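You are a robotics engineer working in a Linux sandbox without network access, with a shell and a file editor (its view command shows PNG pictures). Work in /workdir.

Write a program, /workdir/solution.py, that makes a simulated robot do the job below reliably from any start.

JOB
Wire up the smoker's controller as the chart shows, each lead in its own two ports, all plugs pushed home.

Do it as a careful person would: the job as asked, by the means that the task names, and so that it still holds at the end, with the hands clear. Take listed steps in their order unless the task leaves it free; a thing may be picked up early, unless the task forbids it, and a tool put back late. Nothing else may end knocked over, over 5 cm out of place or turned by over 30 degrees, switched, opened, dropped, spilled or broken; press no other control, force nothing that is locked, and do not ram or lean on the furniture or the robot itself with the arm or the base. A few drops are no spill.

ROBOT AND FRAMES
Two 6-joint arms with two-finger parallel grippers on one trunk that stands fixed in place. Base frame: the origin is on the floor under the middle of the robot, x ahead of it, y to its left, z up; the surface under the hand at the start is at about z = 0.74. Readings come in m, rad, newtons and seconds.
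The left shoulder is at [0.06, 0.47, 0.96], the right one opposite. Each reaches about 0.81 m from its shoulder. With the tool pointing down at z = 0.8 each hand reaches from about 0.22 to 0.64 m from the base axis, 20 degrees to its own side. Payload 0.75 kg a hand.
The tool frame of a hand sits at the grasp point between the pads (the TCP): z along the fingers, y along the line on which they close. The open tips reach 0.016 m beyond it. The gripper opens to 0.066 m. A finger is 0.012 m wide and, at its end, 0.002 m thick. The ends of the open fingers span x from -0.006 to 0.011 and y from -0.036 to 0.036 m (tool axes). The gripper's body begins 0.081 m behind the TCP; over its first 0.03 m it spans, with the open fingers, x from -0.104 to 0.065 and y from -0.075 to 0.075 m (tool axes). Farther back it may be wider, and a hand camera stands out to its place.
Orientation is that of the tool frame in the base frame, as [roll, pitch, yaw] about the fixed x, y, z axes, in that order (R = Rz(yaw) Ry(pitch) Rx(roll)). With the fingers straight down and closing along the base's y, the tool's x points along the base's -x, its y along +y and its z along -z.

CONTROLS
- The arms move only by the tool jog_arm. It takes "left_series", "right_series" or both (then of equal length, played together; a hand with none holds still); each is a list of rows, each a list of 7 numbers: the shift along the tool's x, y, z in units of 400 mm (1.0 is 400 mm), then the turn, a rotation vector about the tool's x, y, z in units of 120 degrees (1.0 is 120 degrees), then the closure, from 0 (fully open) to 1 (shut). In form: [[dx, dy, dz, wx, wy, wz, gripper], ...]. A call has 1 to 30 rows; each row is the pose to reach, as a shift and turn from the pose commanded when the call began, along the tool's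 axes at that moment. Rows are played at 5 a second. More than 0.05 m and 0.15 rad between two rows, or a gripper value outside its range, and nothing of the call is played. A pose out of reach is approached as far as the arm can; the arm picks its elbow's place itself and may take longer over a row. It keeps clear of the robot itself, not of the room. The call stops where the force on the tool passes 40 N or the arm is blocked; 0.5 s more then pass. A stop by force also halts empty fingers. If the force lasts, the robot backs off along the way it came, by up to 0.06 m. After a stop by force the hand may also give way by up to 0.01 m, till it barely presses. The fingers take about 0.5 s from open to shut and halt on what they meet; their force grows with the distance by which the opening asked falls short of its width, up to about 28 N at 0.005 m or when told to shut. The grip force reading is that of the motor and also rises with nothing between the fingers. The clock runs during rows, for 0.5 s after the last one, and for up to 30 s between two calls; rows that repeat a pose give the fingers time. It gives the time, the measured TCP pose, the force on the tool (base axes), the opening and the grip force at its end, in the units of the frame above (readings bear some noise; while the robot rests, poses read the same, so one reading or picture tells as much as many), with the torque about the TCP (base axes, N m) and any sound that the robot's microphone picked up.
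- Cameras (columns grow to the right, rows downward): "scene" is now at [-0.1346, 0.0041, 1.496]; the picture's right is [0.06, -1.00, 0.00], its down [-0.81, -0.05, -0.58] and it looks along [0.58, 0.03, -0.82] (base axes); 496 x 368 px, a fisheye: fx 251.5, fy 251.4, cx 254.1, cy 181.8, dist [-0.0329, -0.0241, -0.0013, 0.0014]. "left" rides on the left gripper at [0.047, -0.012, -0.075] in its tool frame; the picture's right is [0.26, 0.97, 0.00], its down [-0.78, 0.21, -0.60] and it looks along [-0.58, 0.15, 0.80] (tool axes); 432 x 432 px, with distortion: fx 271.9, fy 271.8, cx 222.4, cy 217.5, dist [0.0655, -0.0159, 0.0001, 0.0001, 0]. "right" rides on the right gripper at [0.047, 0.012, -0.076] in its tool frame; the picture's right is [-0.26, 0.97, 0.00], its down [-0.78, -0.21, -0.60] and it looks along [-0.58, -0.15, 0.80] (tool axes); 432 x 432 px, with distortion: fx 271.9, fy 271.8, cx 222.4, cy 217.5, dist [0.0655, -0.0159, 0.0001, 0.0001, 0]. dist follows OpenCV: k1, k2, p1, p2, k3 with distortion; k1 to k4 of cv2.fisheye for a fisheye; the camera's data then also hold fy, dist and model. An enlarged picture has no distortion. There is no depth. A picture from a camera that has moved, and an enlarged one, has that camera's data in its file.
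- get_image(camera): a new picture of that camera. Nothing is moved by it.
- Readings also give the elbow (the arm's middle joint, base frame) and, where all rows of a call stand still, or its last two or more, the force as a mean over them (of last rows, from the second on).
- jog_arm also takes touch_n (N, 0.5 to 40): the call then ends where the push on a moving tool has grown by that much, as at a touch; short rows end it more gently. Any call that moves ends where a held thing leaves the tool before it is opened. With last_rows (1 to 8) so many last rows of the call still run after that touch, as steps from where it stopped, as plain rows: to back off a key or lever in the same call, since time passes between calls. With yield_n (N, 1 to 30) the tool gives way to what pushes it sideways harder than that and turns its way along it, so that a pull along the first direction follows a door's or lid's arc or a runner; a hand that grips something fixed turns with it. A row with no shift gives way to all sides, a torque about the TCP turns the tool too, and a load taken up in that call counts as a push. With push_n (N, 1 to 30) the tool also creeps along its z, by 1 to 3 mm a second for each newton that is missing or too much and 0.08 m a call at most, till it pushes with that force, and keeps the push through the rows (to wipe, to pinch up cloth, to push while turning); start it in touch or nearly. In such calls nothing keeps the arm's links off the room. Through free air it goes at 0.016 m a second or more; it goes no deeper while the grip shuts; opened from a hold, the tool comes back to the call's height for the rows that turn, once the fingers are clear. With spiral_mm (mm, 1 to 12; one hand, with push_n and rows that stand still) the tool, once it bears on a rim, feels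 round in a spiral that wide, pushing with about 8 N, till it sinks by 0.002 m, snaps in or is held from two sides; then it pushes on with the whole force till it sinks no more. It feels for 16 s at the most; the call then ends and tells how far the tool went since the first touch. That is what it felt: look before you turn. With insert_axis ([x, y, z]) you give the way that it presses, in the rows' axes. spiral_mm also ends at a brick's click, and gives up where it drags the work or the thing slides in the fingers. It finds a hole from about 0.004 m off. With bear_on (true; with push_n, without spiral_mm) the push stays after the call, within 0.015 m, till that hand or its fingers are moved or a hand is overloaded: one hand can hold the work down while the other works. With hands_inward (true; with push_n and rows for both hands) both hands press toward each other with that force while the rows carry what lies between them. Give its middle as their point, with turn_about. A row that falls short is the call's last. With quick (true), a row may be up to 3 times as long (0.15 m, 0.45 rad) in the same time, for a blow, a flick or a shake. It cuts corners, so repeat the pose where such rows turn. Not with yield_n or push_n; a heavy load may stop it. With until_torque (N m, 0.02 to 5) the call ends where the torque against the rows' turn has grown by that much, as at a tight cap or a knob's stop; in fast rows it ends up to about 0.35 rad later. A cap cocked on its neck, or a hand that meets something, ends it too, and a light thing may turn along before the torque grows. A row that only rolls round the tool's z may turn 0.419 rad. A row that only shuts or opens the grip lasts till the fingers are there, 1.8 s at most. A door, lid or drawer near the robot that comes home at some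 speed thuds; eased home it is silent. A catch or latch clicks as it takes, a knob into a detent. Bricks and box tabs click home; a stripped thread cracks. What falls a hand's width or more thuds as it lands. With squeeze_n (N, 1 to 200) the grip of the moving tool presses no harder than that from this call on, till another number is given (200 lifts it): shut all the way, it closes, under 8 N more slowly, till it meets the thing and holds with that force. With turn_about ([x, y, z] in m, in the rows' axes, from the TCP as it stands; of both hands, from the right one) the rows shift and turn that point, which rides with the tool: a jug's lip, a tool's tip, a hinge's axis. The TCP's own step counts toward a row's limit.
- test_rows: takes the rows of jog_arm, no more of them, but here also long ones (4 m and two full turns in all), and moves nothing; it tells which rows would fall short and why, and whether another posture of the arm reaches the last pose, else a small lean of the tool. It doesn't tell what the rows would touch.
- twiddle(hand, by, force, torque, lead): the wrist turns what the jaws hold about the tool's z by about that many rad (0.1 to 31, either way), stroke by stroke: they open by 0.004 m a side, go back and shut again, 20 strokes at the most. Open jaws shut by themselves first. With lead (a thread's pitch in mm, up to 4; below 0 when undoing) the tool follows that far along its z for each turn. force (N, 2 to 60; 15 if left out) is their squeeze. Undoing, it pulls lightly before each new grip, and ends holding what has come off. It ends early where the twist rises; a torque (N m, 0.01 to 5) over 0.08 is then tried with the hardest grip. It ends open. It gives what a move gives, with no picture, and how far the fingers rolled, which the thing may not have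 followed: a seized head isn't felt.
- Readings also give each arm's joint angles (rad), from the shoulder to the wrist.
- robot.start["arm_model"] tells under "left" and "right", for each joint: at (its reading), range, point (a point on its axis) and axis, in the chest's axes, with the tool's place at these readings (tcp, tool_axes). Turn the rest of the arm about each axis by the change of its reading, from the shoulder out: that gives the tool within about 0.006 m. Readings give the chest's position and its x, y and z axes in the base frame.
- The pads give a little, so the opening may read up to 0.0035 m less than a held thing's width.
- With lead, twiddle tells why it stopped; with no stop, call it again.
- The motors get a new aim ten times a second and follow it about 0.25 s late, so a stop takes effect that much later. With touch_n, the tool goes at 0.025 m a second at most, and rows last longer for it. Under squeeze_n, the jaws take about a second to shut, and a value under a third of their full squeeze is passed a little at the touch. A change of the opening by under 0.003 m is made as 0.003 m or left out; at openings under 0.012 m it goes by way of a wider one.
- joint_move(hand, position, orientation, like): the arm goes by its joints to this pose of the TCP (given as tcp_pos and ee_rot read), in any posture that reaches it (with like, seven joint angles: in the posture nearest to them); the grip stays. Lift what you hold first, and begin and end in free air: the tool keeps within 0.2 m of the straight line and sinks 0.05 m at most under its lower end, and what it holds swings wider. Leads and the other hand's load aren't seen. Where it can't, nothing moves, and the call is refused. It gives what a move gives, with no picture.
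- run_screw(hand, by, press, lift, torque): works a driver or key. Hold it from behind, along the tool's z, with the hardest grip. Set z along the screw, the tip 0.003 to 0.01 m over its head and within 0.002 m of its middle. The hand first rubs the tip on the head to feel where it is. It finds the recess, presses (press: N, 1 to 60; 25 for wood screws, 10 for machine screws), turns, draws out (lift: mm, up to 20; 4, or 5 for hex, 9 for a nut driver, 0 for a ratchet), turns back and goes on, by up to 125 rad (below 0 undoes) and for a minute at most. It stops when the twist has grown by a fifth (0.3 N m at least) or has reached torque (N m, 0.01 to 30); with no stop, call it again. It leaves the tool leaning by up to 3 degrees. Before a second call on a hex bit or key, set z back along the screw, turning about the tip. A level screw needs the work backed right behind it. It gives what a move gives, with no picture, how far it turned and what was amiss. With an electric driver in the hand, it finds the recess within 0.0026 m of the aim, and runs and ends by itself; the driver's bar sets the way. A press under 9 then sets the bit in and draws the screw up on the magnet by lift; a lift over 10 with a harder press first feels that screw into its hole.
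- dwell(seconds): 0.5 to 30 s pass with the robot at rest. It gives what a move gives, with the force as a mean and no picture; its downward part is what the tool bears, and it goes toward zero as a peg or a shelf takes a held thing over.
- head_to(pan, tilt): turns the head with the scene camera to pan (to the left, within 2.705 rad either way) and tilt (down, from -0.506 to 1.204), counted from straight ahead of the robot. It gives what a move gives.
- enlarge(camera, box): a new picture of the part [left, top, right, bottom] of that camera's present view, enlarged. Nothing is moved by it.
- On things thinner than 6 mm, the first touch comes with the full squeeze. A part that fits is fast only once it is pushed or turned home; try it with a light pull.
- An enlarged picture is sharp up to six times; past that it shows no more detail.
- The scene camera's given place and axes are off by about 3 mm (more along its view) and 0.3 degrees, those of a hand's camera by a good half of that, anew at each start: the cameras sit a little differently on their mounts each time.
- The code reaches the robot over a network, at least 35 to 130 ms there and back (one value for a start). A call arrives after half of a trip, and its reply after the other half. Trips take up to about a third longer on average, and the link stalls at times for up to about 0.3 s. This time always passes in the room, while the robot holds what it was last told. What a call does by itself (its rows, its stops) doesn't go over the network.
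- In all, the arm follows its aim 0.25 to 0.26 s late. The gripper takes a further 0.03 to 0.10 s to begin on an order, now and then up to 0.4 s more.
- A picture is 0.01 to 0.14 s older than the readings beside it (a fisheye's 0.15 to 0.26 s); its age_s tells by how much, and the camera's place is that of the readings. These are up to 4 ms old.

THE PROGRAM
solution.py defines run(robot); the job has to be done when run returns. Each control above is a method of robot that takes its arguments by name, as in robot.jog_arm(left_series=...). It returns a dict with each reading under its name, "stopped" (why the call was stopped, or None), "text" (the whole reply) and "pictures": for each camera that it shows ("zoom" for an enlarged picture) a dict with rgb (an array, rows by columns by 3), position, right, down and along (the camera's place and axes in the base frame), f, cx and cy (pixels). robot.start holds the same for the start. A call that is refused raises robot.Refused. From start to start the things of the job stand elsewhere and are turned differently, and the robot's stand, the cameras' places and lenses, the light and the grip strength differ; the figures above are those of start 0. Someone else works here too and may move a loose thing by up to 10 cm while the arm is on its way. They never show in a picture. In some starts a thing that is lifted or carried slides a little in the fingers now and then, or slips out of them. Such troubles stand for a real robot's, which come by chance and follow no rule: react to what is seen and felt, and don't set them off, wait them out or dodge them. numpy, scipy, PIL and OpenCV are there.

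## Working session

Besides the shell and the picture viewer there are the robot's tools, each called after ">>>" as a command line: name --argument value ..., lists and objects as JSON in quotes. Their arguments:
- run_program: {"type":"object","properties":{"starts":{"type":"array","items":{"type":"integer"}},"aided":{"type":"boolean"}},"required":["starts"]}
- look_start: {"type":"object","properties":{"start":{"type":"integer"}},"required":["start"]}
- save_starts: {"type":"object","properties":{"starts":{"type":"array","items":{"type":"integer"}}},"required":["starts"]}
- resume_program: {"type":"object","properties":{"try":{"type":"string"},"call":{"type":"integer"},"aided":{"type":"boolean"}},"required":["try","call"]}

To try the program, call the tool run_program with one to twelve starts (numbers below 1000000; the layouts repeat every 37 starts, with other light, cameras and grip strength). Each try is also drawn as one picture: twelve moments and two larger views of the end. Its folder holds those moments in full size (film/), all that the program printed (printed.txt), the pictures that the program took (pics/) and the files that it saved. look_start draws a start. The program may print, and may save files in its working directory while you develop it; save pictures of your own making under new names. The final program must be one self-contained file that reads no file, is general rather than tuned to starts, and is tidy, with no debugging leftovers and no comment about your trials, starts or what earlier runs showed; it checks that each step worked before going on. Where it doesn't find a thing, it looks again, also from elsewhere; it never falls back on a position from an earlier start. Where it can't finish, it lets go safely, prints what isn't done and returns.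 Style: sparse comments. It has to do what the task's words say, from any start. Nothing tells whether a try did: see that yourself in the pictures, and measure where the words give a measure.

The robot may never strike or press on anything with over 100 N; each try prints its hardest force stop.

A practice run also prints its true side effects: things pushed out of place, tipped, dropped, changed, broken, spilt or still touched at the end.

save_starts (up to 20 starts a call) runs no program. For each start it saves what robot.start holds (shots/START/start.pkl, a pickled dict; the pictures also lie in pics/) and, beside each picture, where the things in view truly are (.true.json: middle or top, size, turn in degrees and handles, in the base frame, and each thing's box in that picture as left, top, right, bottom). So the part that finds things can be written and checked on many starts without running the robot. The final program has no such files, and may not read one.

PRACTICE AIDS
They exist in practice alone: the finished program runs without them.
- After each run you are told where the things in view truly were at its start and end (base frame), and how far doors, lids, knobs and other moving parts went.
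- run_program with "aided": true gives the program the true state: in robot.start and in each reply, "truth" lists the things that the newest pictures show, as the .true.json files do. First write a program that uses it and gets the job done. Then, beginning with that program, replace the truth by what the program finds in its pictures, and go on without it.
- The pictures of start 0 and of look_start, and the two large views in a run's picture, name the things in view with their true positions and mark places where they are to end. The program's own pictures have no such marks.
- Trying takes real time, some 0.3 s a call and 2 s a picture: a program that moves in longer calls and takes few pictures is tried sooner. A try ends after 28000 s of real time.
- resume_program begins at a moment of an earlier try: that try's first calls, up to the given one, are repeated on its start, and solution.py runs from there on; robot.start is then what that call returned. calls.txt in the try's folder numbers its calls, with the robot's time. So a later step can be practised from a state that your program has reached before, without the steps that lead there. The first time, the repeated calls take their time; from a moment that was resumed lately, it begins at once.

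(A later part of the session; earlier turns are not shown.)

```bash
cd /workdir; cat src/01_geom.py src/03_board.py src/07_arm.py
```

```text
"""Wire the smoker's controller as its chart shows."""
from collections import namedtuple
from contextlib import suppress
from itertools import product

import cv2
import numpy as np
from scipy import ndimage
from scipy.optimize import least_squares, linear_sum_assignment
from scipy.spatial.distance import cdist
from scipy.spatial.transform import Rotation

SIDE = {'left': 1.0, 'right': -1.0}
UP = np.array([0.0, 0.0, 1.0])
STAR = np.array([[1.0, 0, 0], [-1, 0, 0], [0, 1, 0], [0, -1, 0]])
rad = np.radians
norm = np.linalg.norm


class Trouble(Exception):
    pass


# Geometry

def unit(v):
    return np.asarray(v, float) / (norm(v) + 1e-12)


def rx(a):
    c, s = np.cos(a), np.sin(a)
    return np.array([[1, 0, 0], [0, c, -s], [0, s, c]])


def ry(a):
    c, s = np.cos(a), np.sin(a)
    return np.array([[c, 0, s], [0, 1, 0], [-s, 0, c]])


def rz(a):
    c, s = np.cos(a), np.sin(a)
    return np.array([[c, -s, 0], [s, c, 0], [0, 0, 1]])


def rotm(v):
    return cv2.Rodrigues(np.array(v, float))[0]


def rotv(R):
    return Rotation.from_matrix(R).as_rotvec()


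def pose(R, p):
    T = np.eye(4)
    T[:3, :3], T[:3, 3] = R, p
    return T


def nudge(x):
    return pose(rotm(x[3:]), x[:3])


def inv(T):
    return pose(T[:3, :3].T, -T[:3, :3].T @ T[:3, 3])


def apply(T, pts):
    return np.asarray(pts, float) @ T[:3, :3].T + T[:3, 3]


def shifted(T, d):
    return pose(T[:3, :3], T[:3, 3] + d)


def twist(A, B):
    return np.r_[B[:3, 3] - A[:3, 3], rotv(B[:3, :3] @ A[:3, :3].T)]


def heading(a):
    return np.array([np.cos(a), np.sin(a), 0.0])


def bearing(v):
    return np.arctan2(v[1], v[0])


def wrap(a):
    return (a + np.pi) % (2 * np.pi) - np.pi


def across(axis):
    u = unit(np.cross(axis, np.eye(3)[np.argmin(np.abs(axis))]))
    return u, np.cross(axis, u)


def frame(z, x, p):
    z = unit(z)
    x = unit(x - z * np.dot(x, z))
    return pose(np.array([x, np.cross(z, x), z]).T, p)


def grid(x0, x1, y0, y1, step, z):
    """Points of a level plane laid out like a picture taken from above by the robot."""
    X, Y = np.meshgrid(np.arange(x1, x0 - step / 2, -step), np.arange(y1, y0 - step / 2, -step), indexing='ij')
    return np.dstack([X, Y, np.full_like(X, z)])


# Arm kinematics

Q_LOW = np.array([-3.054, -1.815, 0.035, -3.054, -1.832, -3.054])
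Q_HIGH = np.array([3.054, 1.221, 3.106, 3.054, 2.199, 3.054])
UPPER, FORE, HAND, CRANK = np.hypot(0.05955, 0.3), 0.3, 0.1998, np.arctan2(0.05955, 0.3)
FLANGE = np.array([[0.0, 0, 1], [0, 1, 0], [-1, 0, 0]])


def shoulder(hand):
    return np.array([0.06, 0.47 * SIDE[hand], 0.96])


def links(hand, q):
    s = -SIDE[hand]
    R = rz(s * q[0]) @ ry(q[1])
    elbow = shoulder(hand) + R @ [0.05955, 0, 0.3]
    R = R @ ry(q[2] - np.pi / 2)
    wrist = elbow + R[:, 0] * FORE
    R = R @ rx(s * q[3]) @ ry(q[4]) @ rx(s * q[5])
    return elbow, wrist, pose(R @ FLANGE, wrist + R[:, 0] * HAND)


def fk(hand, q):
    return links(hand, q)[2]


def ik(hand, T):
    s = -SIDE[hand]
    w = T[:3, 3] - HAND * T[:3, 2] - shoulder(hand)
    d = norm(w)
    if not 0.14 < d < UPPER + FORE - 1e-4:
        return []
    lean = np.arctan2(np.hypot(w[0], w[1]), w[2]) - np.arccos((d * d + UPPER ** 2 - FORE ** 2) / (2 * d * UPPER))
    bend = np.pi - np.arccos((UPPER ** 2 + FORE ** 2 - d * d) / (2 * UPPER * FORE))
    M = (rz(bearing(w)) @ ry(lean + bend - np.pi / 2)).T @ T[:3, :3] @ FLANGE.T
    return [np.array([s * bearing(w), lean - CRANK, bend + CRANK, s * np.arctan2(k * M[1, 0], -k * M[2, 0]),
                      k * np.arccos(np.clip(M[0, 0], -1, 1)), s * np.arctan2(k * M[0, 1], k * M[0, 2])]) for k in (1, -1)]


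def jacobian(hand, q):
    T = fk(hand, q)
    J = np.zeros((6, 6))
    for i in range(6):
        D = fk(hand, q + 1e-5 * np.eye(6)[i])
        W = D[:3, :3] @ T[:3, :3].T
        J[:, i] = np.r_[D[:3, 3] - T[:3, 3], W[2, 1], W[0, 2], W[1, 0]] / 1e-5
    return J


# The board, in its own frame: the origin lies under the middle of the row of box ports

TABLE, PLANK, BOX_TOP, UNIT_TOP = 0.74, 0.758, 0.784, 0.8007
BOX_Y = (0.31, 0.235, 0.16, -0.16, -0.235, -0.31)
PORTS = np.array([[0.0, y, BOX_TOP] for y in BOX_Y] + [[0.0132, 0.035 * (2.5 - i), UNIT_TOP] for i in range(6)])
BOXES = [(-0.02, 0.04, y - 0.03, y + 0.03, BOX_TOP) for y in BOX_Y]
UNIT = (-0.008, 0.101, -0.11, 0.11, UNIT_TOP)
BASE = (-0.029, 0.12, -0.36, 0.36, PLANK)
TABLETOP = (-0.275, 0.47, -0.65, 0.65)
SHEET = (-0.06, 0.13, -0.37, 0.37, 0.0005)


def within(p, block, pad=0.0):
    x0, x1, y0, y1 = block[:4]
    return (p[..., 0] > x0 - pad) & (p[..., 0] < x1 + pad) & (p[..., 1] > y0 - pad) & (p[..., 1] < y1 + pad)


def spot_board(view):
    """Match six light boxes beside a dark controller; gives the fit and the board's pose."""
    step, best = 0.003, (0.0, None)
    cells = grid(-0.06, 0.066, -0.36, 0.36, step, BOX_TOP)
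    light = sum(within(cells, (-0.044, 0.038, y - 0.03, y + 0.03)) for y in BOX_Y)
    pattern = blur(light - 0.6 * within(cells, (-0.032, 0.1, -0.11, 0.11)), 1)
    for yaw in rad(np.arange(-16, 17, 2)):
        field = grid(0.25, 0.85, -0.7, 0.7, step, BOX_TOP)
        img = view.sample(field @ rz(yaw).T)[0].min(2).astype(np.float32)
        fit, (c, r) = summit(cv2.matchTemplate(img, pattern, cv2.TM_CCOEFF_NORMED))
        if fit > best[0]:
            best = fit, pose(rz(yaw), rz(yaw) @ (field[0, 0] - cells[0, 0] - np.array([r, c, 0]) * step))
    return best


def spot_port(view, place, ringed, reach):
    """Find a port's mouth near its expected place; gives the fit, its pixel and its radius."""
    step = 0.0004
    half = 0.007 + reach
    cells = grid(-half, half, -half, half, step, 0) + place
    img, ok = view.sample(cells, gray(view.rgb))
    r = norm(grid(-0.0068, 0.0068, -0.0068, 0.0068, step, 0), axis=2)
    best = (0.0, None, 0.0)
    for radius in (0.0025, 0.0035) if ok.mean() > 0.8 else ():
        pattern = blur((r > radius) + 3.0 * ringed * (np.abs(r - radius - 0.0004) < 0.0004), 1.3)
        fit, (col, row) = summit(cv2.matchTemplate(img, pattern, cv2.TM_CCOEFF_NORMED))
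        if fit > best[0]:
            best = fit, view.project(cells[0, 0] - np.array([row, col, 0]) * step - [0.0068, 0.0068, 0]), radius
    return best


class Board:
    def __init__(self, T, views):
        """Settle the board's pose and the error of the scene camera on the ports seen in these views."""
        self.T, self.camera_error, self.pins = T, np.eye(4), np.full(len(PORTS), 0.01)
        for reach in (0.01, 0.002):
            seen = []
            for v in views:
                for i, p in enumerate(self.ports):
                    fit, uv, radius = spot_port(v, p, i >= 6, reach)
                    if fit > 0.6:
                        self.pins[i] = 0.014 if radius < 0.003 else 0.01  # narrow ports take the long pins
                        seen.append((v, i, uv))
            if len({i for _, i, _ in seen}) < 9:
                raise Trouble('the ports of the board are not in plain view')

            def misfit(x):
                B, E = T @ pose(rz(x[2]), [x[0], x[1], 0]), nudge(x[3:])
                return np.r_[np.ravel([v.project(apply(B, PORTS[i]), v.given @ E) - uv for v, i, uv in seen]) / 0.3,
                             x[3:] / [0.003, 0.003, 0.005, 0.005, 0.005, 0.005]]

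            x = least_squares(misfit, least_squares(misfit, np.zeros(9), x_scale=0.01).x, x_scale=0.01, loss='soft_l1').x
            self.T, self.camera_error = T @ pose(rz(x[2]), [x[0], x[1], 0]), nudge(x[3:])
            for v in views:
                v.T = v.given @ self.camera_error
        self.sheets = {z: mosaic(views, apply(self.T, grid(*SHEET, z)))[0] for z in (BOX_TOP, UNIT_TOP)}

    @property
    def ports(self):
        return apply(self.T, PORTS)

    def local(self, pts):
        return apply(inv(self.T), pts)

    def paint(self, pts, z):
        uv = (np.array([SHEET[3], SHEET[1]]) - pts[..., 1::-1]) / SHEET[4]
        return cv2.remap(self.sheets[z], np.clip(uv, -99, 9999).astype(np.float32), None, cv2.INTER_LINEAR)


# Driving the soft arms

BAND = np.array([0.003, 0.02, 0.007, 0.002, 0.003, 0.002])  # rad of command that friction takes up
STIFFNESS = np.array([200.0, 170, 300, 50, 95, 20])
FIX_DOUBT = np.r_[[0.05] * 6, 0.006, 0.006, 0.002, 0.002, 0.002, 0.003, [0.004] * 3]
SPAN = 0.066


class Arm:
    """Joint vectors are as the motors read them; poses are true ones, through the learned fix."""

    def __init__(self, robot, hand):
        self.robot, self.hand = robot, hand
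        self.fix, self.sightings = np.zeros(15), []  # joint offsets, base shift, camera mount
        self.read(robot.start)
        self.order, self.centre = fk(hand, self.q), np.zeros(6)
        self.closure, self.heard, self.upset = 0.0, '', False
        self.lens = View(robot.start['pictures'][hand])
        self.white = white_point(self.lens.rgb)
        self.mount = inv(fk(hand, self.q)) @ self.lens.given

    def sharpen(self, q, T):
        weight = np.repeat([1e4, 1e3], 3)
        J = jacobian(self.hand, q) * weight[:, None]
        return q + np.linalg.solve(J.T @ J + np.eye(6) * 400 ** 2, J.T @ (twist(fk(self.hand, q), T) * weight))

    def read(self, reply):
        get = {key: reply.get(f'{self.hand}_{key}') for key in ('joint angles', 'ee_rot', 'tcp_pos', 'gripper_width', 'force')}
        T = pose(Rotation.from_euler('xyz', get['ee_rot']).as_matrix(), get['tcp_pos'])
        self.q = self.sharpen(np.delete(np.array(get['joint angles'], float), 2), T)
        self.width, self.borne = get['gripper_width'], get['force'][2]
        self.reply = reply  # dev

    def tool(self, q, fix=None):
        fix = self.fix if fix is None else fix
        return shifted(fk(self.hand, q + fix[:6]), fix[6:9])

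    def camera(self, q, fix=None):
        return self.tool(q, fix) @ self.mount @ nudge((self.fix if fix is None else fix)[9:])

    @property
    def T(self):
        return self.tool(self.q)

    def solve(self, T, margin=0.04):
        found = ik(self.hand, shifted(T, -self.fix[6:9]))
        if found:
            q = wrap(found[0] - self.fix[:6])
            if (q > Q_LOW + margin).all() and (q < Q_HIGH - margin).all() and q[4] > 2 * margin:
                return q
        return None

    def reach(self, T):
        q = self.solve(T, 0.01)
        if q is None:
            raise Trouble(f'the {self.hand} arm does not reach there')
        return q

    def look(self, pts=None, pad=0):
        """A picture from this hand, enlarged round the given points."""
        if pts is None:
            view = View(self.robot.get_image(camera=self.hand)['pictures'][self.hand])
        else:
            self.lens.T = self.camera(self.q)
            view = View(self.robot.enlarge(camera=self.hand, box=self.lens.box(pts, pad))['pictures']['zoom'])
        view.q = self.sharpen(self.q, view.given @ inv(self.mount))
        view.T, view.white = self.camera(view.q), self.white
        free = np.ones(view.rgb.shape[:2], np.uint8)
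        for corners in finger_corners(self.width):
            uv = np.clip(view.project(apply(self.tool(view.q), corners)), -9999, 9999)
            cv2.fillConvexPoly(free, cv2.convexHull(np.int32(uv)), 0)
        view.free = cv2.erode(free, np.ones((7, 7), np.uint8))
        return view

    def learn(self, view, covariance):
        wobble = np.diag(np.repeat([0.0006, 0.002], 3) ** 2)
        self.sightings.append((view.q, view.T, np.linalg.cholesky(np.linalg.inv(covariance + wobble)).T))

        def misfit(fix):
            errors = [(inv(T) @ self.camera(q, fix), W) for q, T, W in self.sightings]
            return np.r_[np.ravel([W @ np.r_[D[:3, 3], rotv(D[:3, :3])] for D, W in errors]), fix / FIX_DOUBT]

        sol = least_squares(misfit, self.fix, x_scale=FIX_DOUBT, loss='soft_l1', f_scale=2, max_nfev=12)
        self.fix = sol.x

    def ordered(self):
        found = ik(self.hand, self.order)
        return min(found, key=lambda q: np.abs(q - self.q).sum()) if found else self.q + self.centre

    def play(self, aims, step=0.04, hold=0):
        """Send joint aims as rows."""
        rows, last = [], self.ordered()
        for aim in aims:
            poses = [fk(self.hand, last + (aim - last) * t) for t in np.linspace(0, 1, 7)]
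            rates = np.array([twist(a, b) for a, b in zip(poses, poses[1:])]) * 6
            n = int(max(norm(rates[:, :3], axis=1).max() / step, norm(rates[:, 3:], axis=1).max() / 0.135,
                        np.abs(aim - last).max() / 0.25)) + 1
            rows += [fk(self.hand, last + (aim - last) * k / n) for k in range(1, n + 1)]
            last = aim
        rows += [rows[-1] if rows else self.order] * hold
        self.heard = ''
        for i in range(0, len(rows), 30):
            steps = [inv(self.order) @ T for T in rows[i:i + 30]]
            series = [[*map(float, np.r_[D[:3, 3] / 0.4, rotv(D[:3, :3]) / rad(120), self.closure])] for D in steps]
            try:
                reply = self.robot.jog_arm(**{self.hand + '_series': series})
            except self.robot.Refused as refusal:
                raise self.halted(f'refused to move: {refusal}')
            self.read(reply)
            self.heard += str(reply.get('heard') or '')
            self.upset |= 'pop' in self.heard or bool(reply['stopped'])
            self.order = rows[i:i + 30][-1]
            if reply['stopped'] or 'out of reach' in reply['text']:
                raise self.halted(reply['stopped'] or 'fell short of a pose')

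    def halted(self, why):
        self.order, self.centre = fk(self.hand, self.q), np.zeros(6)
        return Trouble(f'the {self.hand} arm {why}')

    def follow(self, path, step=0.04, free=True, hold=0):
        """Go along joint waypoints, leading each joint by its friction."""
        last, aims = self.q, []
        lead = np.clip((self.ordered() - self.q - self.centre) / BAND, -1, 1)
        for q in path:
            moving = np.abs(q - last) > 0.0006
            lead = np.where(moving, np.sign(q - last), lead)
            if not aims and len(path) > 1:
                aims.append(last + self.centre + BAND * lead)
            aims.append(q + self.centre + BAND * lead)
            before, last = last, q
        self.play(aims, step, hold)
        if free:
            slack = self.ordered() - self.q
            slid = (self.q - before) * lead > 0.002
            self.centre += 0.7 * slid * (slack - BAND * lead - self.centre)
            self.centre = np.clip(self.centre, slack - BAND, slack + BAND)

    def straight(self, goal, step=0.02):
        start = self.T
        e = twist(start, goal)
        n = int(max(norm(e[:3]) / step, norm(e[3:]) / 0.12)) + 1
        path = [self.reach(pose(rotm(e[3:] * k / n) @ start[:3, :3], start[:3, 3] + e[:3] * k / n)) for k in range(1, n + 1)]
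        if n > 1 and np.abs(np.diff(path, axis=0)).max() > 1:
            raise Trouble(f'the {self.hand} wrist would have to swing round')
        return path

    def aimed(self, q, point, place):
        """The joints that bring a point of the tool to a place, the wrist staying as it is."""
        q = q.copy()
        for _ in range(3):
            at = apply(self.tool(q), point)
            J = np.array([apply(self.tool(q + d), point) - at for d in np.eye(6)[:3] * 1e-4]).T / 1e-4
            q[:3] += np.linalg.solve(J.T @ J + np.eye(3) * 0.001, J.T @ (place - at))
            q[2] = np.clip(q[2], 0.6, 2.9)
        return q

    def sweep(self, start, point, route, goal):
        """Waypoints that take a point of the tool along a route of (place, share of the wrist's turn)."""
        path = [start]
        stops = [(apply(self.tool(start), point), 0), *route, (apply(self.tool(goal), point), 1)]
        for (a, s), (b, t) in zip(stops, stops[1:]):
            n = int(max(norm(b - a) / 0.028, (t - s) * np.abs(goal - start)[3:].sum() / 0.15)) + 1
            for k in np.arange(1, n + 1) / n:
                wrist = start[3:] + (goal - start)[3:] * (s + (t - s) * k)
                path.append(self.aimed(np.r_[path[-1][:3], wrist], point, a + (b - a) * k))
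        return path[1:-1] + [goal]

    def slide(self, way):
        """Waypoints that shift the tool, turning it only where its reach leaves no choice."""
        try:
            return self.straight(shifted(self.T, way))
        except Trouble:
            return self.sweep(self.q, np.zeros(3), [], self.aimed(self.q, np.zeros(3), self.T[:3, 3] + way))

    def line(self, goal, step=0.02, free=True):
        self.follow(self.straight(goal, step), step * 1.3, free)

    def settle(self, goal, tolerance=0.001, tries=3):
        for _ in range(tries):
            if norm(twist(self.T, goal)[:3]) > tolerance:
                self.line(goal)

    def press(self, goal, point, force):
        """Aim beyond a pose by as much as gives this force at a point of the tool."""
        lever = self.T[:3, :3] @ point
        give = jacobian(self.hand, self.q).T @ np.r_[force, np.cross(lever, force)] / STIFFNESS
        self.play([self.reach(goal) + self.centre + give + BAND * np.clip(give / 0.002, -1, 1)], 0.01, 2)

    def relax(self):
        self.play([self.q + self.centre], 0.02, 1)

    def fingers(self, width, rows=3):
        self.closure = float(np.clip(1 - width / SPAN, 0, 1))
        self.play([], hold=rows)
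```

```bash
cd /workdir; cat src/08_plan.py
```

```text
# Keeping clear of things

PINCH = np.array([0.002, 0.0, 0.0105])  # where the plug's axis passes between the pads, in tool axes
CART = np.array([[-1, -1, 0], [0.185, 1, 0.84]])
ARCHES = np.array([[[-0.04, -0.33, 0], [0.1, 0.33, 0.92]], [[-0.2, -0.45, 0], [0.1, 0.45, 0.82]]])
FOLDED = np.array([0, -0.2, 1.8, 0, 0, 0])
FIXED = np.array([[[x0, y0, 0], [x1, y1, top]] for x0, x1, y0, y1, top in BOXES + [
    UNIT, BASE, (0.045, 0.11, 0.125, 0.345, 0.83), (0.045, 0.11, -0.345, -0.125, 0.83),
    (0.052, 0.095, -0.095, -0.05, 0.825), (0.14, 1, -0.5, 0.5, 1.1)]])


def block_points(x0, x1, y0, y1, z0, z1):
    ticks = [np.linspace(a, b, int((b - a) / 0.014) + 2) for a, b in ((x0, x1), (y0, y1), (z0, z1))]
    pts = np.stack(np.meshgrid(*ticks), -1).reshape(-1, 3)
    return pts[((pts == pts.min(0)) | (pts == pts.max(0))).any(1)]


def finger_points(width):
    tips, roots = finger_corners(width).reshape(2, 2, 4, 3).transpose(1, 0, 2, 3)
    tips, roots = (np.concatenate([a, (a[:, :2] + a[:, 2:]) / 2], 1) for a in (tips, roots))
    return np.concatenate([(tips + (roots - tips) * t).reshape(-1, 3) for t in np.linspace(0, 1.3, 13) ** 1.3 / 1.4])


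def palm_points(hand):
    y = -0.012 * SIDE[hand]
    return np.vstack([block_points(-0.025, 0.025, -0.075, 0.075, -0.11, -0.081),
                      block_points(0.034, 0.062, y - 0.016, y + 0.016, -0.11, -0.076),
                      block_points(-0.087, -0.05, -0.022, 0.022, -0.11, -0.081),
                      block_points(-0.104, -0.09, -0.022, 0.022, -0.12, -0.1),
                      block_points(-0.03, 0.03, -0.032, 0.032, -0.22, -0.12)])


PALM = {hand: palm_points(hand) for hand in SIDE}


def gap(pts, blocks):
    blocks = np.reshape(blocks, (-1, 1, 2, 3))
    out = np.maximum(blocks[:, :, 0] - pts, pts - blocks[:, :, 1])
    return (norm(np.maximum(out, 0), axis=2) + np.minimum(out.max(2), 0)).min()


def gap_to_rod(pts, a, b):
    t = np.clip((pts - a) @ (b - a) / ((b - a) @ (b - a)), 0, 1)
    return norm(pts - a - t[:, None] * (b - a), axis=1).min()


def ramp(value, fine, bad):
    return max(0.0, (value - fine) / (bad - fine)) ** 2


def stations(path):
    return [path[0]] + [a + (b - a) * t for a, b in zip(path, path[1:])
                        for t in np.linspace(0, 1, int(np.abs(b - a).max() / 0.08) + 2)[1:]]


def leaning(azimuth, tilt, camera_up):
    """A tool that points down and, by the tilt, toward the azimuth."""
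    z = heading(azimuth) * np.sin(tilt) - UP * np.cos(tilt)
    x = heading(azimuth) * np.cos(tilt) + UP * np.sin(tilt)
    return frame(z, x if camera_up else -x, np.zeros(3))


def placed(T, point, at):
    """The same turn of the tool, with one of its points at a given place."""
    return pose(T[:3, :3], at - T[:3, :3] @ point)


def grip_pose(plug, tilt, yaw=0.0, flip=1, roll=0.0):
    """The fingers lean over the cable and point toward the pin; flipped, the other way round; rolled, from one side."""
    axis = flip * rz(yaw) @ plug.axis
    down = rotm(axis * roll) @ unit(axis * axis[2] - UP)
    pinch = PINCH + UP * abs(roll) * (0.007 + 0.018 * abs(tilt))  # the lower finger has to stay above the table
    return placed(frame(axis * np.sin(tilt) + down * np.cos(tilt), axis, np.zeros(3)), pinch, plug.centre - plug.axis * 0.002)


def lifted(T, height):
    """A pose higher up, in the plane between the fingers."""
    return shifted(T, height * unit(UP - T[:3, 1] * T[2, 1]))


def rake_pose(tip, way, turn):
    """Shut fingers with their tip on the table, leaning the way they are to be drawn."""
    T = frame(-UP - way * 0.36, rz(turn) @ way, np.zeros(3))
    return placed(T, [0.002, 0, 0.016], [*tip[:2], TABLE + 0.0012])


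def gripped(colour, tilt, flip=1):
    axis = flip * np.array([np.cos(tilt), 0, np.sin(tilt)])
    return Plug(colour, PINCH + axis * 0.002, axis)


def upright(held, azimuth, face):
    """The tool pose that stands the held plug, pin down, with its face at a given place."""
    R = frame(-UP, heading(azimuth), np.zeros(3)) @ inv(frame(held.axis, UP, np.zeros(3)))
    return placed(R, held.face, face)


def dangling(held, azimuth, swing, toward, lean, at):
    """The tool pose that holds a plug aloft, leaning from upright so that its lead hangs to one side."""
    turn = pose(rotm(np.cross(UP, toward) * lean) @ rz(swing), np.zeros(3))
    return placed(turn @ upright(held, azimuth, np.zeros(3)), held.centre, at)


class Room:
    def __init__(self, board):
        self.board, self.seated = board, {}

    def clearance(self, hand, T, width):
        """The gaps of the hand's body and of its fingers to the fixed things and seated plugs."""
        gaps = []
        for pts in (apply(T, PALM[hand]), apply(T, finger_points(width))):
            local = self.board.local(pts)
            plugs = [gap_to_rod(local, PORTS[i], PORTS[i] + UP * (BODY - 0.003)) - RADIUS for i in self.seated]
            gaps.append(min(gap(local, FIXED), gap(pts, CART), *plugs))
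        return min(gaps[0], apply(T, PALM[hand])[:, 2].min() - TABLE), gaps[1]

    def margins(self, arm, q, width):
        T = arm.tool(q)
        return np.array([min(self.clearance(arm.hand, T, width)), T[2, 3] - TABLE - 0.016])

    def passable(self, arm, path, width, least):
        ends = np.minimum(self.margins(arm, path[0], width), self.margins(arm, path[-1], width))
        least = np.minimum(least, ends - 0.2 * np.abs(ends) - 0.0003)
        return all((self.margins(arm, q, width) >= least).all() for q in stations(path)[1:])

    def exposure(self, arm, path):
        """How far the hand goes within or close by the space where plugged leads arch."""
        poses = [arm.tool(q) for q in stations(path)]
        hand = np.vstack([PALM[arm.hand], finger_points(arm.width)])[::3]
        near = [sum(min(ramp(gap(self.board.local(apply(T, hand)), block), 0.06, 0), 1) for block in ARCHES) for T in poses]
        return np.convolve(near, [0.5, 0.5], 'valid') @ norm(np.diff([T[:3, 3] for T in poses], axis=0), axis=1)

    def travel(self, arm, goal, least=0.02):
        """Move by the joints, folding the arm on the way as far as keeps it off things and leads."""
        def folded(q, share):
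            return q + (FOLDED - q) * (FOLDED != 0) * share

        def cost(path):
            return np.abs(np.diff(path, axis=0)).max(1).sum() + (30 * self.exposure(arm, path) if self.seated else 0)

        paths = [[arm.q, folded(arm.q, a), folded(goal, b), goal] for a, b in product((0, 0.3, 0.6, 1), repeat=2)]
        for path in sorted(paths, key=cost):
            if self.passable(arm, path, arm.width, least):
                return arm.follow([q for before, q in zip(path, path[1:]) if (q != before).any()])
        raise Trouble(f'the {arm.hand} arm finds no free way')


# Choosing what to do next

TILTS = rad([40, 32, 24])
YAWS = rad([0, 15, -15, 30, -30, 45, -45])
ROLLS = rad([0, 15, -15, 23, -23])
AZIMUTHS = rad(np.arange(-60, 61, 10))
LAYS = np.pi + rad(np.arange(-70, 71, 10))
SWINGS, LEANS = rad([0, 20, -20, 40, -40]), rad([30, 20, 45])
SPRING = 0.213  # how far from its port a lead lets its free plug lie
ALOFT = TABLE + 0.32  # held this high, a lead's other plug just leaves the table
RELEASE, RAKE = 0.024, 0.07
SPECK = 15  # fewer points than this are not taken for a piece of cable
NEVER = 50.0

Grip = namedtuple('Grip', 'cost arm plug tilt yaw flip opening roll', defaults=[0.0])
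Move = namedtuple('Move', 'cost grip port azimuth lay')


def cheapest(options):
    return min((option for option in options if option and option.cost < NEVER), key=lambda option: option.cost, default=None)


def price(option):
    return option.cost if option else NEVER


def side_leans(tilt):
    return ROLLS if abs(tilt) < rad(22) else ROLLS[:1]


def strain(arm, T):
    q = arm.solve(T, 0.07)
    if q is None or q[2] < 0.6:
        return NEVER
    return ramp(q[2], 1.0, 0.65) + ramp(q[4], 0.42, 0.22) + ramp(np.minimum(q - Q_LOW, Q_HIGH - q).min(), 0.3, 0.1)


def trailing(arm, held, T):
    """The joints that hold a plug aloft, back from a pose on the table, and the share of the full way back they reach."""
    plug = held.moved(T)
    for stretch, lean in product((1, 0.9, 0.8, 0.7, 0.6), rad([0, 30, 60])):
        turn = pose(rotm(np.cross(UP, plug.axis) * lean), np.zeros(3))
        q = arm.solve(placed(turn @ T, held.centre, plug.centre - plug.axis * 0.26 * stretch + UP * 0.345))
        if q is not None and q[2] > 0.6 and np.abs(q - arm.solve(T)).max() < 1.6:
            return q, stretch
    return None, 0


class Planner:
    """Weighs the ways to take a plug and to seat it, for the room as it is now."""

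    def __init__(self, job):
        self.job, self.room, self.arms, self.ports = job, job.room, list(job.arms.values()), job.board.ports
        self.known = {}

    def crowding(self, arm, T, width, spare=0.0):
        body, fingers = self.room.clearance(arm.hand, T, width)
        if body - spare < 0.004 or fingers < 0.0002:
            return NEVER
        return ramp(body - spare, 0.02, 0.008) + ramp(fingers, 0.006, 0.002)

    def clutter(self, plug, yaw, opening, reach):
        """How much the other leads lie in the way of the fingertips."""
        pts = np.vstack([pts for colour, pts in self.job.strands.items() if colour != plug.colour] + [np.ones(3) * 9])
        ahead, aside = ((pts - plug.centre) @ rz(bearing(plug.axis) + yaw))[:, :2].T
        off = np.hypot(np.maximum(np.abs(ahead + 0.003) - 0.009, 0), np.maximum(np.abs(aside) - opening / 2 - 0.003, 0))
        return ramp(off.min(), reach, 0)

    def peril(self, colour, origin, way, reach):
        """The cost of laying a lead out where its free plug, which may kick, could knock another off the table."""
        if ('brink', colour) not in self.known:
            loose = [pts for other, pts in self.job.strands.items() if other != colour and len(self.job.open_ports(other)) == 2]
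            pts = np.vstack(loose + [np.ones((SPECK, 3)) * 9])
            self.known['brink', colour] = pts, np.clip((0.115 - self.job.brink(pts)) / 0.04, 0, 1)
        pts, weight = self.known['brink', colour]
        ahead, aside = ((pts - origin) @ rz(way))[:, :2].T
        astray = np.clip((rad(45) - np.abs(np.arctan2(aside, ahead))) / rad(25), 0, 1)
        return 12 * np.sort(weight * astray * np.clip((reach - np.hypot(ahead, aside)) / 0.05, 0, 1))[-SPECK]

    def grip(self, arm, plug, tilt, flip=1, foreseen=False, spare=0.004, rolls=ROLLS[:1]):
        best = Grip(NEVER, arm, plug, tilt, 0.0, flip, 0.0)
        for roll, yaw in product(rolls, YAWS[:5] if foreseen else YAWS):
            T = grip_pose(plug, tilt, yaw, flip, roll)
            base = (yaw / rad(24)) ** 2 + 6 * abs(roll) + self.job.setbacks(arm, plug, tilt, yaw)
            if base < best.cost:
                base += strain(arm, T) + strain(arm, lifted(T, 0.08))
            if base < best.cost and np.abs(arm.solve(T) - arm.solve(lifted(T, 0.08))).max() > 1:
                continue
            for room, risk in ((0.0095, 0), (0.004, 0.6))[bool(roll):1 if foreseen else 2]:
                opening = 2 * (RADIUS / np.cos(yaw) + 0.005 * abs(np.tan(yaw)) + room)
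                if base + risk < best.cost:
                    clutter = 2 * self.clutter(plug, yaw, opening, 0.03) if foreseen else 3 * self.clutter(plug, yaw, opening, 0.007)
                    cost = base + risk + clutter + self.crowding(arm, T, opening, spare)
                    best = min(best, Grip(cost, arm, plug, tilt, yaw, flip, opening, roll), key=price)
        return best

    def stance(self, arm, held, port, azimuth):
        T = upright(held, azimuth, self.ports[port])
        cost = strain(arm, T) + strain(arm, shifted(T, [-0.03, 0, 0.05])) + 0.5 * azimuth ** 2
        return cost + self.crowding(arm, T, RELEASE) if cost < NEVER else NEVER

    def stances(self, arm, tilt, port):
        key = arm.hand, tilt, port
            costs = np.array([self.stance(arm, gripped(None, tilt), port, azimuth) for azimuth in AZIMUTHS])
            isolated = np.convolve(costs < NEVER, [1, 0, 1], 'same') == 0
            self.known[key] = costs + 3 * isolated + ramp(tilt, rad(40), rad(24)) + self.job.refusals(arm, tilt, port)

    def second(self, plug, port, foreseen=False):
        """The best way to bring the free plug of a lead that has one end in."""
        moves = []
        for arm, tilt in product(self.arms, TILTS):
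            costs = self.stances(arm, tilt, port)
            if costs.min() < price(cheapest(moves)):
                grip = self.grip(arm, plug, tilt, 1, foreseen)
                moves.append(Move(grip.cost + costs.min(), grip, port, AZIMUTHS[costs.argmin()], None))
        return cheapest(moves)

    def laid_out(self, colour, port, lay, reach=SPRING):
        return Plug(colour, (self.ports[port] + heading(lay) * reach) * [1, 1, 0] + UP * LYING, heading(lay))

    def outlook(self, colour, port, other):
        """The cost of the second end, for each direction in which the free plug may be laid."""
        if (colour, port) not in self.known:
            costs = [min(price(self.second(self.laid_out(colour, port, lay), other, True)), 14) for lay in LAYS]
            costs = np.convolve(np.pad(costs, 1, constant_values=14), [0.25, 0.5, 0.25], 'valid')
            self.known[colour, port] = costs + [ramp(abs(lay - np.pi), rad(40), rad(60)) for lay in LAYS]
        return self.known[colour, port]

    def can_lay(self, arm, tilt, port, azimuth, lay):
        key = arm.hand, tilt, port, azimuth, lay
            at = (self.ports[port] + heading(lay) * 0.175) * [1, 1, 0] + UP * ALOFT
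            poses = (dangling(gripped(None, tilt), azimuth, swing, heading(lay), lean, at) for swing, lean in product(SWINGS, LEANS))
            self.known[key] = any(arm.solve(T) is not None for T in poses)

    def first(self, grip):
        """The best port for this grip, and the way to lay the lead's other end."""
        colour, moves = grip.plug.colour, []
        apart = np.abs(wrap(LAYS[None, :] - AZIMUTHS[:, None] - np.pi))
        draped = np.where(apart < rad(25), NEVER, np.clip((rad(60) - apart) / rad(22), 0, None) ** 2)
        for port, other in (self.job.wiring[colour], self.job.wiring[colour][::-1]):
            stances = self.stances(grip.arm, grip.tilt, port)
            if grip.cost + stances.min() < NEVER:
                perils = [self.peril(colour, self.ports[port], lay, 0.34) for lay in LAYS]
                costs = stances[:, None] + draped + self.outlook(colour, port, other) + perils
                for i, j in zip(*np.unravel_index(np.argsort(costs, axis=None), costs.shape)):
                    if costs[i, j] >= NEVER or self.can_lay(grip.arm, grip.tilt, port, AZIMUTHS[i], LAYS[j]):
                        moves.append(Move(grip.cost + costs[i, j], grip, port, AZIMUTHS[i], LAYS[j]))
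                        break
        return cheapest(moves)

    def fresh(self, arm, colour):
        """The cost of a lead that lies well for this arm."""
        return price(cheapest(self.first(Grip(0, arm, gripped(colour, tilt), tilt, 0, 1, 0)) for tilt in TILTS))

    def good_places(self, colour):
        """Ways for a plug of this lead to lie, each with the cost of what is left to do from there."""
        if colour not in self.known:
            places, front, ports = [], self.ports[0, 0], self.job.open_ports(colour)
            if len(ports) == 1:
                port = sum(self.job.wiring[colour]) - ports[0]
                tried = [plug for plug in self.job.shifts if plug.colour == colour]
                for lay, cost in zip(LAYS, self.outlook(colour, port, ports[0])):
                    plug = self.laid_out(colour, port, lay, SPRING + 0.012 + 0.008 * min(len(tried), 2))
                    places.append((cost + sum(plug.axis @ other.axis > 0.96 for other in tried), plug))
            for taker in self.arms if len(ports) == 2 else ():
                cost = self.fresh(taker, colour)
                for x, y, turn in product((0.1, 0.13, 0.16), np.arange(-0.3, 0.31, 0.05), rad([78, 90, 102, -78, -90, -102])):
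                    plug = Plug(colour, [front - x, y, LYING], heading(turn))
                    tail = plug.centre - plug.axis * 0.33
                    if cost < NEVER and abs(tail[0] - front + 0.135) < 0.045 and abs(tail[1]) < 0.45:
                        risk = 3 * self.clutter(plug, 0, 0.034, 0.025) + self.peril(colour, plug.centre, turn + np.pi, 0.38)
                        places.append((cost + strain(taker, grip_pose(plug, TILTS[0])) + risk, plug))
            self.known[colour] = sorted(places, key=lambda place: place[0])
        return self.known[colour]

    def resting_place(self, arm, held, flip):
        """Where this arm should lay the held plug; gives the cost and the tool's pose."""
        best = NEVER, None
        for cost, plug in self.good_places(held.colour):
            T = placed(grip_pose(plug, np.arcsin(flip * held.axis[2]), 0, flip), held.centre, plug.centre)
            if cost < best[0]:
                cost += strain(arm, T) + strain(arm, shifted(T, UP * 0.05))
            if cost < best[0] and len(self.job.open_ports(held.colour)) == 2:
                cost += ramp(trailing(arm, held, T)[1], 0.88, 0.78)
            if cost < best[0]:
                best = min(best, (cost + self.crowding(arm, T, 0.03, 0.004), T), key=lambda place: place[0])
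        return best

    def shift(self, plug):
        """The best way to lay a plug anew, with whatever grip it allows."""
        moves = []
        for arm, tilt, flip in product(self.arms, rad([20, 0, 40, -20, -35]), (1, -1)):
            grip = self.grip(arm, plug, tilt, flip, rolls=side_leans(tilt))
            extra = 3 + ramp(tilt, 0, rad(-35)) + 0.3 * (flip < 0)
            if grip.cost + extra < price(cheapest(moves)):
                cost = self.resting_place(arm, gripped(plug.colour, tilt, flip), flip)[0]
                moves.append(Move(grip.cost + extra + cost, grip, None, None, None))
        return cheapest(moves)

    def next_step(self, plugs, ports):
        """The best move with one of these plugs of a lead, whose open ports are given."""
        if len(ports) == 1:
            moves = [self.second(plug, ports[0]) for plug in plugs]
        else:
            moves = [self.first(self.grip(arm, plug, tilt)) for arm, plug, tilt in product(self.arms, plugs, TILTS)]
        if price(cheapest(moves)) > 3.3:
            moves += [self.shift(plug) for plug in plugs]
        return cheapest(moves)

    def rake(self):
        """The best way to draw a lead that offers no grip into the open, with shut fingers set behind its cable."""
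        moves, middle = [], self.ports[0, 0] - 0.14
        for colour, pts in self.job.strands.items():
            for point in pts[::12] if self.job.open_ports(colour) and len(pts) > 4 * SPECK else ():
                way = heading(0) * np.sign(middle - point[0])
                tip = point - way * 0.012
                if not 0.06 < abs(middle - point[0]) < 0.14 or self.job.brink(tip) < 0.01 or norm(pts - tip, axis=1).min() < 0.008:
                    continue
                base = sum(10 + 3 * (norm(tip - other) < 0.03) for other in self.job.raked) + 3 * norm(point - pts.mean(0))
                for arm, turn in product(self.arms, rad([0, 90, 180, 270])):
                    T = rake_pose(tip, way, turn)
                    cost = base + sum(strain(arm, shifted(T, d)) for d in (0, way * RAKE, -T[:3, 2] * 0.08))
                    if cost < price(cheapest(moves)):
                        cost += self.crowding(arm, T, 0, 0.004) + min(self.crowding(arm, shifted(T, -way * 0.006), 0), 3)
                        moves.append(Move(cost, Grip(cost, arm, Plug(colour, tip, way), 0.0, turn, 1, 0.0), None, None, None))
        return cheapest(moves)

    def retake(self, port, anew):
        """The best way to take a seated plug, to push it in again or to lay its lead anew."""
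        colour, moves = self.room.seated.pop(port), []
        for arm, tilt in product(self.arms, TILTS):
            plug = Plug(colour, self.ports[port] + UP * BODY / 2, -UP)
            costs = self.stances(arm, tilt, port) + [self.job.setbacks(arm, plug, tilt, azimuth) for azimuth in AZIMUTHS]
            grip = Grip(costs.min(), arm, plug, tilt, AZIMUTHS[costs.argmin()], 1, RELEASE)
            moves.append(self.first(grip) if anew else Move(grip.cost, grip, port, grip.yaw, None))
        self.room.seated[port] = colour
        return cheapest(moves)
```

```bash
cd /workdir; ls runs | tail -30; cat dev/sum.sh; cat dev/pick.py; cat dev/main.py; cat dev/rec.py; cat src/02_view.py | sed -n 1,94p
```

```text
035_start114
036_start114
037_start114
037_start121
037_start123
037_start124
037_start125
037_start126
037_start127
037_start128
037_start130
037_start131
037_start133
037_start134
038_start131
039_start131
040_start131
041_start121
042_start148
042_start151
042_start153
042_start157
042_start158
042_start166
042_start167
042_start168
042_start169
042_start170
042_start171
042_start205
#!/bin/bash
# short account of runs
for d in /workdir/runs/$1_start${2:-*}; do echo "== $(basename $d)"; python3 - $d <<'P'
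import sys,re
out=''
for l in open(sys.argv[1]+'/printed.txt'):
    l=l.rstrip(); w=l.split()
    if not w: continue
    if w[0]=='MOVE':
        m=re.match(r'MOVE (\d+) (\w)\w+ (\w\w\w)\w* \[(.*?)\] port (\w+) \[(.*?)\] (\S+) ?(\w*)',l)
        xy=[float(x) for x in m[4].split()]; a=[round(float(x)) for x in m[6].split()]
        out+=f'\n{m[1]} {m[2]} {m[3]} {xy[0]:.2f},{xy[1]:.2f} p{m[5]} {a} {"flip" if m[7]=="-1" else ""}{m[8]}'.replace(', ',' ')
    elif w[0]=='dab': out+='.'
    elif w[0]=='ring' and float(w[1])<0.55: out+='?'
    elif w[0]=='lay': out+=' L'+w[4]
    elif w[0]=='seated': out+=' '+w[1][0]+'%.1f'%float(l.split('[')[1].split(']')[0].split()[2])
    elif w[0] in('Trying','GAVE','DONE','Traceback') or 'Error' in w[0]: out+=' !'+l.replace('Trying again: the ','')[:70]
    elif w[0]=='inspect': last=l
print(out.strip())
P
done
"""pick.py cols size run:idx,idx run:idx ... (idx may be 'bN' = last hand picture before call N)"""
import sys,pickle,glob,cv2,numpy as np
sys.path.insert(0,'/workdir/dev'); from mont import mont
ims,lab=[],[]
for a in sys.argv[3:]:
    run,sel=a.split(':'); r,s=run.split('_'); L=pickle.load(open(f'/workdir/runs/{r}_start{s}/log.pkl','rb'))
    for t in sel.split(','):
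        if t[0]=='b': idx=[max(i for i in range(1,min(int(t[1:]),len(L))) if L[i][2]['pictures'] and L[i][1]['camera']!='scene')]
        elif t[0]=='s': idx=[i for i in range(1,min(int(t[1:-1])+1,len(L))) if L[i][2]['pictures'] and L[i][1]['camera']=='scene'][-3:]; idx=[idx['lmr'.index(t[-1])]]
        elif '-' in t: x,y=map(int,t.split('-')); idx=[i for i in range(x,min(y+1,len(L))) if L[i][2]['pictures'] and L[i][1]['camera']!='scene']
        else: idx=[int(t)]
        for i in idx: ims.append((255*(cv2.imdecode(list(L[i][2]['pictures'].values())[0]['rgb'],1)[...,::-1]/255.)**0.8).astype(np.uint8)); lab.append(f'{s}:{i}')
mont(ims,int(sys.argv[1]),int(sys.argv[2]),labels=lab); print(len(ims))
import sys
RESUME = None
def run(robot):
    rec = Rec(robot); job = None
    try:
        if RESUME:
            rec.n0 = RESUME[1]
            job = restore(f'/workdir/runs/{RESUME[0]}/state_{RESUME[1]}.pkl', rec)
        else:
            job = Job(rec)
            job.prepare()
        job.wire()
        print('DONE')
    except Trouble as t:
        print('GAVE UP', t); job.let_go(); job.report()
    finally:
        rec.save()
        print('\n' * 2100 * (sys.exc_info()[0] is None))

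# ---- dev only: recording and replay
import pickle as _pk, os as _os
class Rec:
    n0 = 0
    def __init__(s, robot, replay=None, upto=0):
        s.robot, s.Refused, s.log, s.queue = robot, getattr(robot, 'Refused', KeyError), [], []
        if replay:
            old = _pk.load(open(replay, 'rb'))
            s.log.append(old[0]); s.start = s.unpack(old[0][2]); s.queue = old[1:1 + upto]
        else:
            s.start = robot.start; s.log.append(('start', {}, s.pack(robot.start)))
    def pack(s, r):
        r = dict(r); r['pictures'] = {k: dict(p, rgb=cv2.imencode('.png', p['rgb'])[1]) for k, p in r.get('pictures', {}).items()}; return r
    def unpack(s, r):
        r = dict(r); r['pictures'] = {k: dict(p, rgb=cv2.imdecode(p['rgb'], 1)) for k, p in r['pictures'].items()}; return r
    def __getattr__(s, name):
        def call(**k):
            if s.queue:
                e = s.queue.pop(0); assert e[0] == name, ('replay mismatch', len(s.log), e[0], name)
                s.log.append(e); return s.unpack(e[2])
            if s.robot is None: raise SystemExit('end of replay')
            r = getattr(s.robot, name)(**k); s.log.append((name, k, s.pack(r))); return r
        return call
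    @property
    def n(s): return len(s.log) - 1 + s.n0
    def save(s): _pk.dump(s.log, open('log.pkl', 'wb'))
def say(*a):
    print(*[np.array2string(np.asarray(x, float), precision=4 if np.abs(x).max() < 2 else 1, suppress_small=True, max_line_width=200).replace('  ', ' ') if isinstance(x, (np.ndarray, list, float, np.floating)) else x for x in a], flush=True)
_MINE = ('Job', 'Arm', 'Board', 'Room', 'View', 'Plug', 'Grip', 'Move')
class _Save(_pk.Pickler):
    def persistent_id(s, o):
        if isinstance(o, Rec): return 'ROBOT'
        if isinstance(o, type) and o.__name__ in _MINE: return o.__name__
def mark(job):
    if not isinstance(job.robot, Rec) or job.robot.robot is None: return
    n = max(i for i, e in enumerate(job.robot.log) if e[0] in ('jog_arm', 'dwell', 'head_to', 'start')) + job.robot.n0
    if n > globals().get('STOP', 10**6): raise Trouble('stop')
    sheets = job.board.sheets; job.board.sheets = {z: np.uint8(np.round(v)) for z, v in sheets.items()}
    keep, job.mishaps = job.mishaps, None
    with open(f'state_{n}.pkl', 'wb') as f: _Save(f).dump(job)
    job.mishaps = keep
    job.board.sheets = sheets; print('MARK', n, 't', round(job.robot.log[n - job.robot.n0][2].get('time', 0)), flush=True)
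def restore(path, robot):
    class _Load(_pk.Unpickler):
        def persistent_load(s, k): return robot if k == 'ROBOT' else globals()[k]
    job = _Load(open(path, 'rb')).load(); job.board.sheets = {z: np.float32(v) for z, v in job.board.sheets.items()}
    job.mishaps = (Trouble, robot.Refused, ValueError, cv2.error)
    for k, v in dict(raked=[], sought=[], sighted=[], seatings=[0] * 12, heights={}, pressed=[]).items(): job.__dict__.setdefault(k, v)
    if isinstance(job.sighted, dict): job.sighted = list(job.sighted.values())
    for a in job.arms.values(): a.__dict__.setdefault('upset', False)
    return job

# Pictures

def gray(rgb):
    return rgb.astype(np.float32) @ np.float32([0.3, 0.5, 0.2])


def blur(img, sigma):
    return cv2.GaussianBlur(np.float32(img), (0, 0), sigma)


def summit(score):
    """The highest value of a map, with its column and row to a fraction of a cell."""
    r, c = np.unravel_index(np.argmax(score), score.shape)
    if not (0 < r < score.shape[0] - 1 and 0 < c < score.shape[1] - 1):
        return 0.0, np.array([c, r], float)
    s = score[r - 1:r + 2, c - 1:c + 2].astype(float)
    mixed = (s[2, 2] + s[0, 0] - s[0, 2] - s[2, 0]) / 4
    H = np.array([[s[1, 0] + s[1, 2] - 2 * s[1, 1] - 1e-9, mixed], [mixed, s[0, 1] + s[2, 1] - 2 * s[1, 1] - 1e-9]])
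    step = np.linalg.lstsq(H, [(s[1, 0] - s[1, 2]) / 2, (s[0, 1] - s[2, 1]) / 2], rcond=None)[0]
    return s[1, 1], np.array([c, r]) + np.clip(step, -1, 1)


class View:
    def __init__(self, pic):
        self.rgb = np.ascontiguousarray(pic['rgb'])
        self.size = np.array(self.rgb.shape[1::-1])
        self.given = frame(pic['along'], np.array(pic['right'], float), pic['position'])
        self.T = self.given
        self.K = np.array([[pic['f'], 0, pic['cx']], [0, pic.get('fy', pic['f']), pic['cy']], [0, 0, 1.0]])
        self.f = self.K[0, 0]
        self.dist = np.zeros(5) if pic.get('dist') is None else np.array(pic['dist'], float)
        self.fish = pic.get('model') == 'fisheye'
        self.masks = None

    @property
    def eye(self):
        return self.T[:3, 3]

    def project(self, pts, T=None):
        p = apply(inv(self.T if T is None else T), pts)
        xy = p[..., :2] / np.maximum(p[..., 2:], 1e-4)
        r2 = (xy ** 2).sum(-1, keepdims=True)
        if self.fish:
            r = np.sqrt(r2) + 1e-12
            t = np.arctan(r)
            xy = xy * t * (1 + sum(k * t ** (2 * i + 2) for i, k in enumerate(self.dist))) / r
        else:
            r2 = np.minimum(r2, 2.0)
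            xy = xy * (1 + self.dist[0] * r2 + self.dist[1] * r2 ** 2)
        return xy * self.K.diagonal()[:2] + self.K[:2, 2]

    def sights(self, uv):
        undo = cv2.fisheye.undistortPoints if self.fish else cv2.undistortPoints
        xy = undo(np.array(uv, float).reshape(-1, 1, 2), self.K, self.dist).reshape(np.shape(uv))
        return np.concatenate([xy, np.ones_like(xy[..., :1])], -1)

    def rays(self, uv):
        d = self.sights(uv) @ self.T[:3, :3].T
        return d / norm(d, axis=-1, keepdims=True)

    def on_plane(self, uv, z):
        d = self.rays(uv)
        return self.eye + d * (z - self.eye[2]) / np.minimum(d[..., 2:], -1e-3)

    def behind(self, point, z):
        """The place at this height that shows where the point does."""
        return self.eye + (point - self.eye) * (z - self.eye[2]) / (point[..., 2:] - self.eye[2])

    def inside(self, uv, border=0):
        return ((uv >= border) & (uv <= self.size - 1 - border)).all(-1)

    def sample(self, pts, img=None):
        uv = np.clip(self.project(pts), -99, 9999).astype(np.float32)
        return cv2.remap(self.rgb if img is None else img, uv, None, cv2.INTER_LINEAR), self.inside(uv)

    def box(self, pts, pad=0):
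        """The square part of the picture that holds these points."""
        uv = self.project(np.reshape(pts, (-1, 3)))
        half = min((uv.max(0) - uv.min(0)).max() / 2 + pad, self.size.min() / 2 - 1)
        mid = np.clip((uv.max(0) + uv.min(0)) / 2, half, self.size - 1 - half)
        return [float(v) for v in np.r_[mid - half, mid + half]]


def mosaic(views, pts):
    out, best = np.zeros(pts.shape, np.float32), np.zeros(pts.shape[:2])
    for v in views:
        img, ok = v.sample(pts)
        uv = v.project(pts)
        weight = ok * v.f * (1 + np.minimum(uv, v.size - 1 - uv).min(-1) / 500)
        out[weight > best] = img[weight > best]
        best = np.maximum(best, weight)
    return out, best > 0
```

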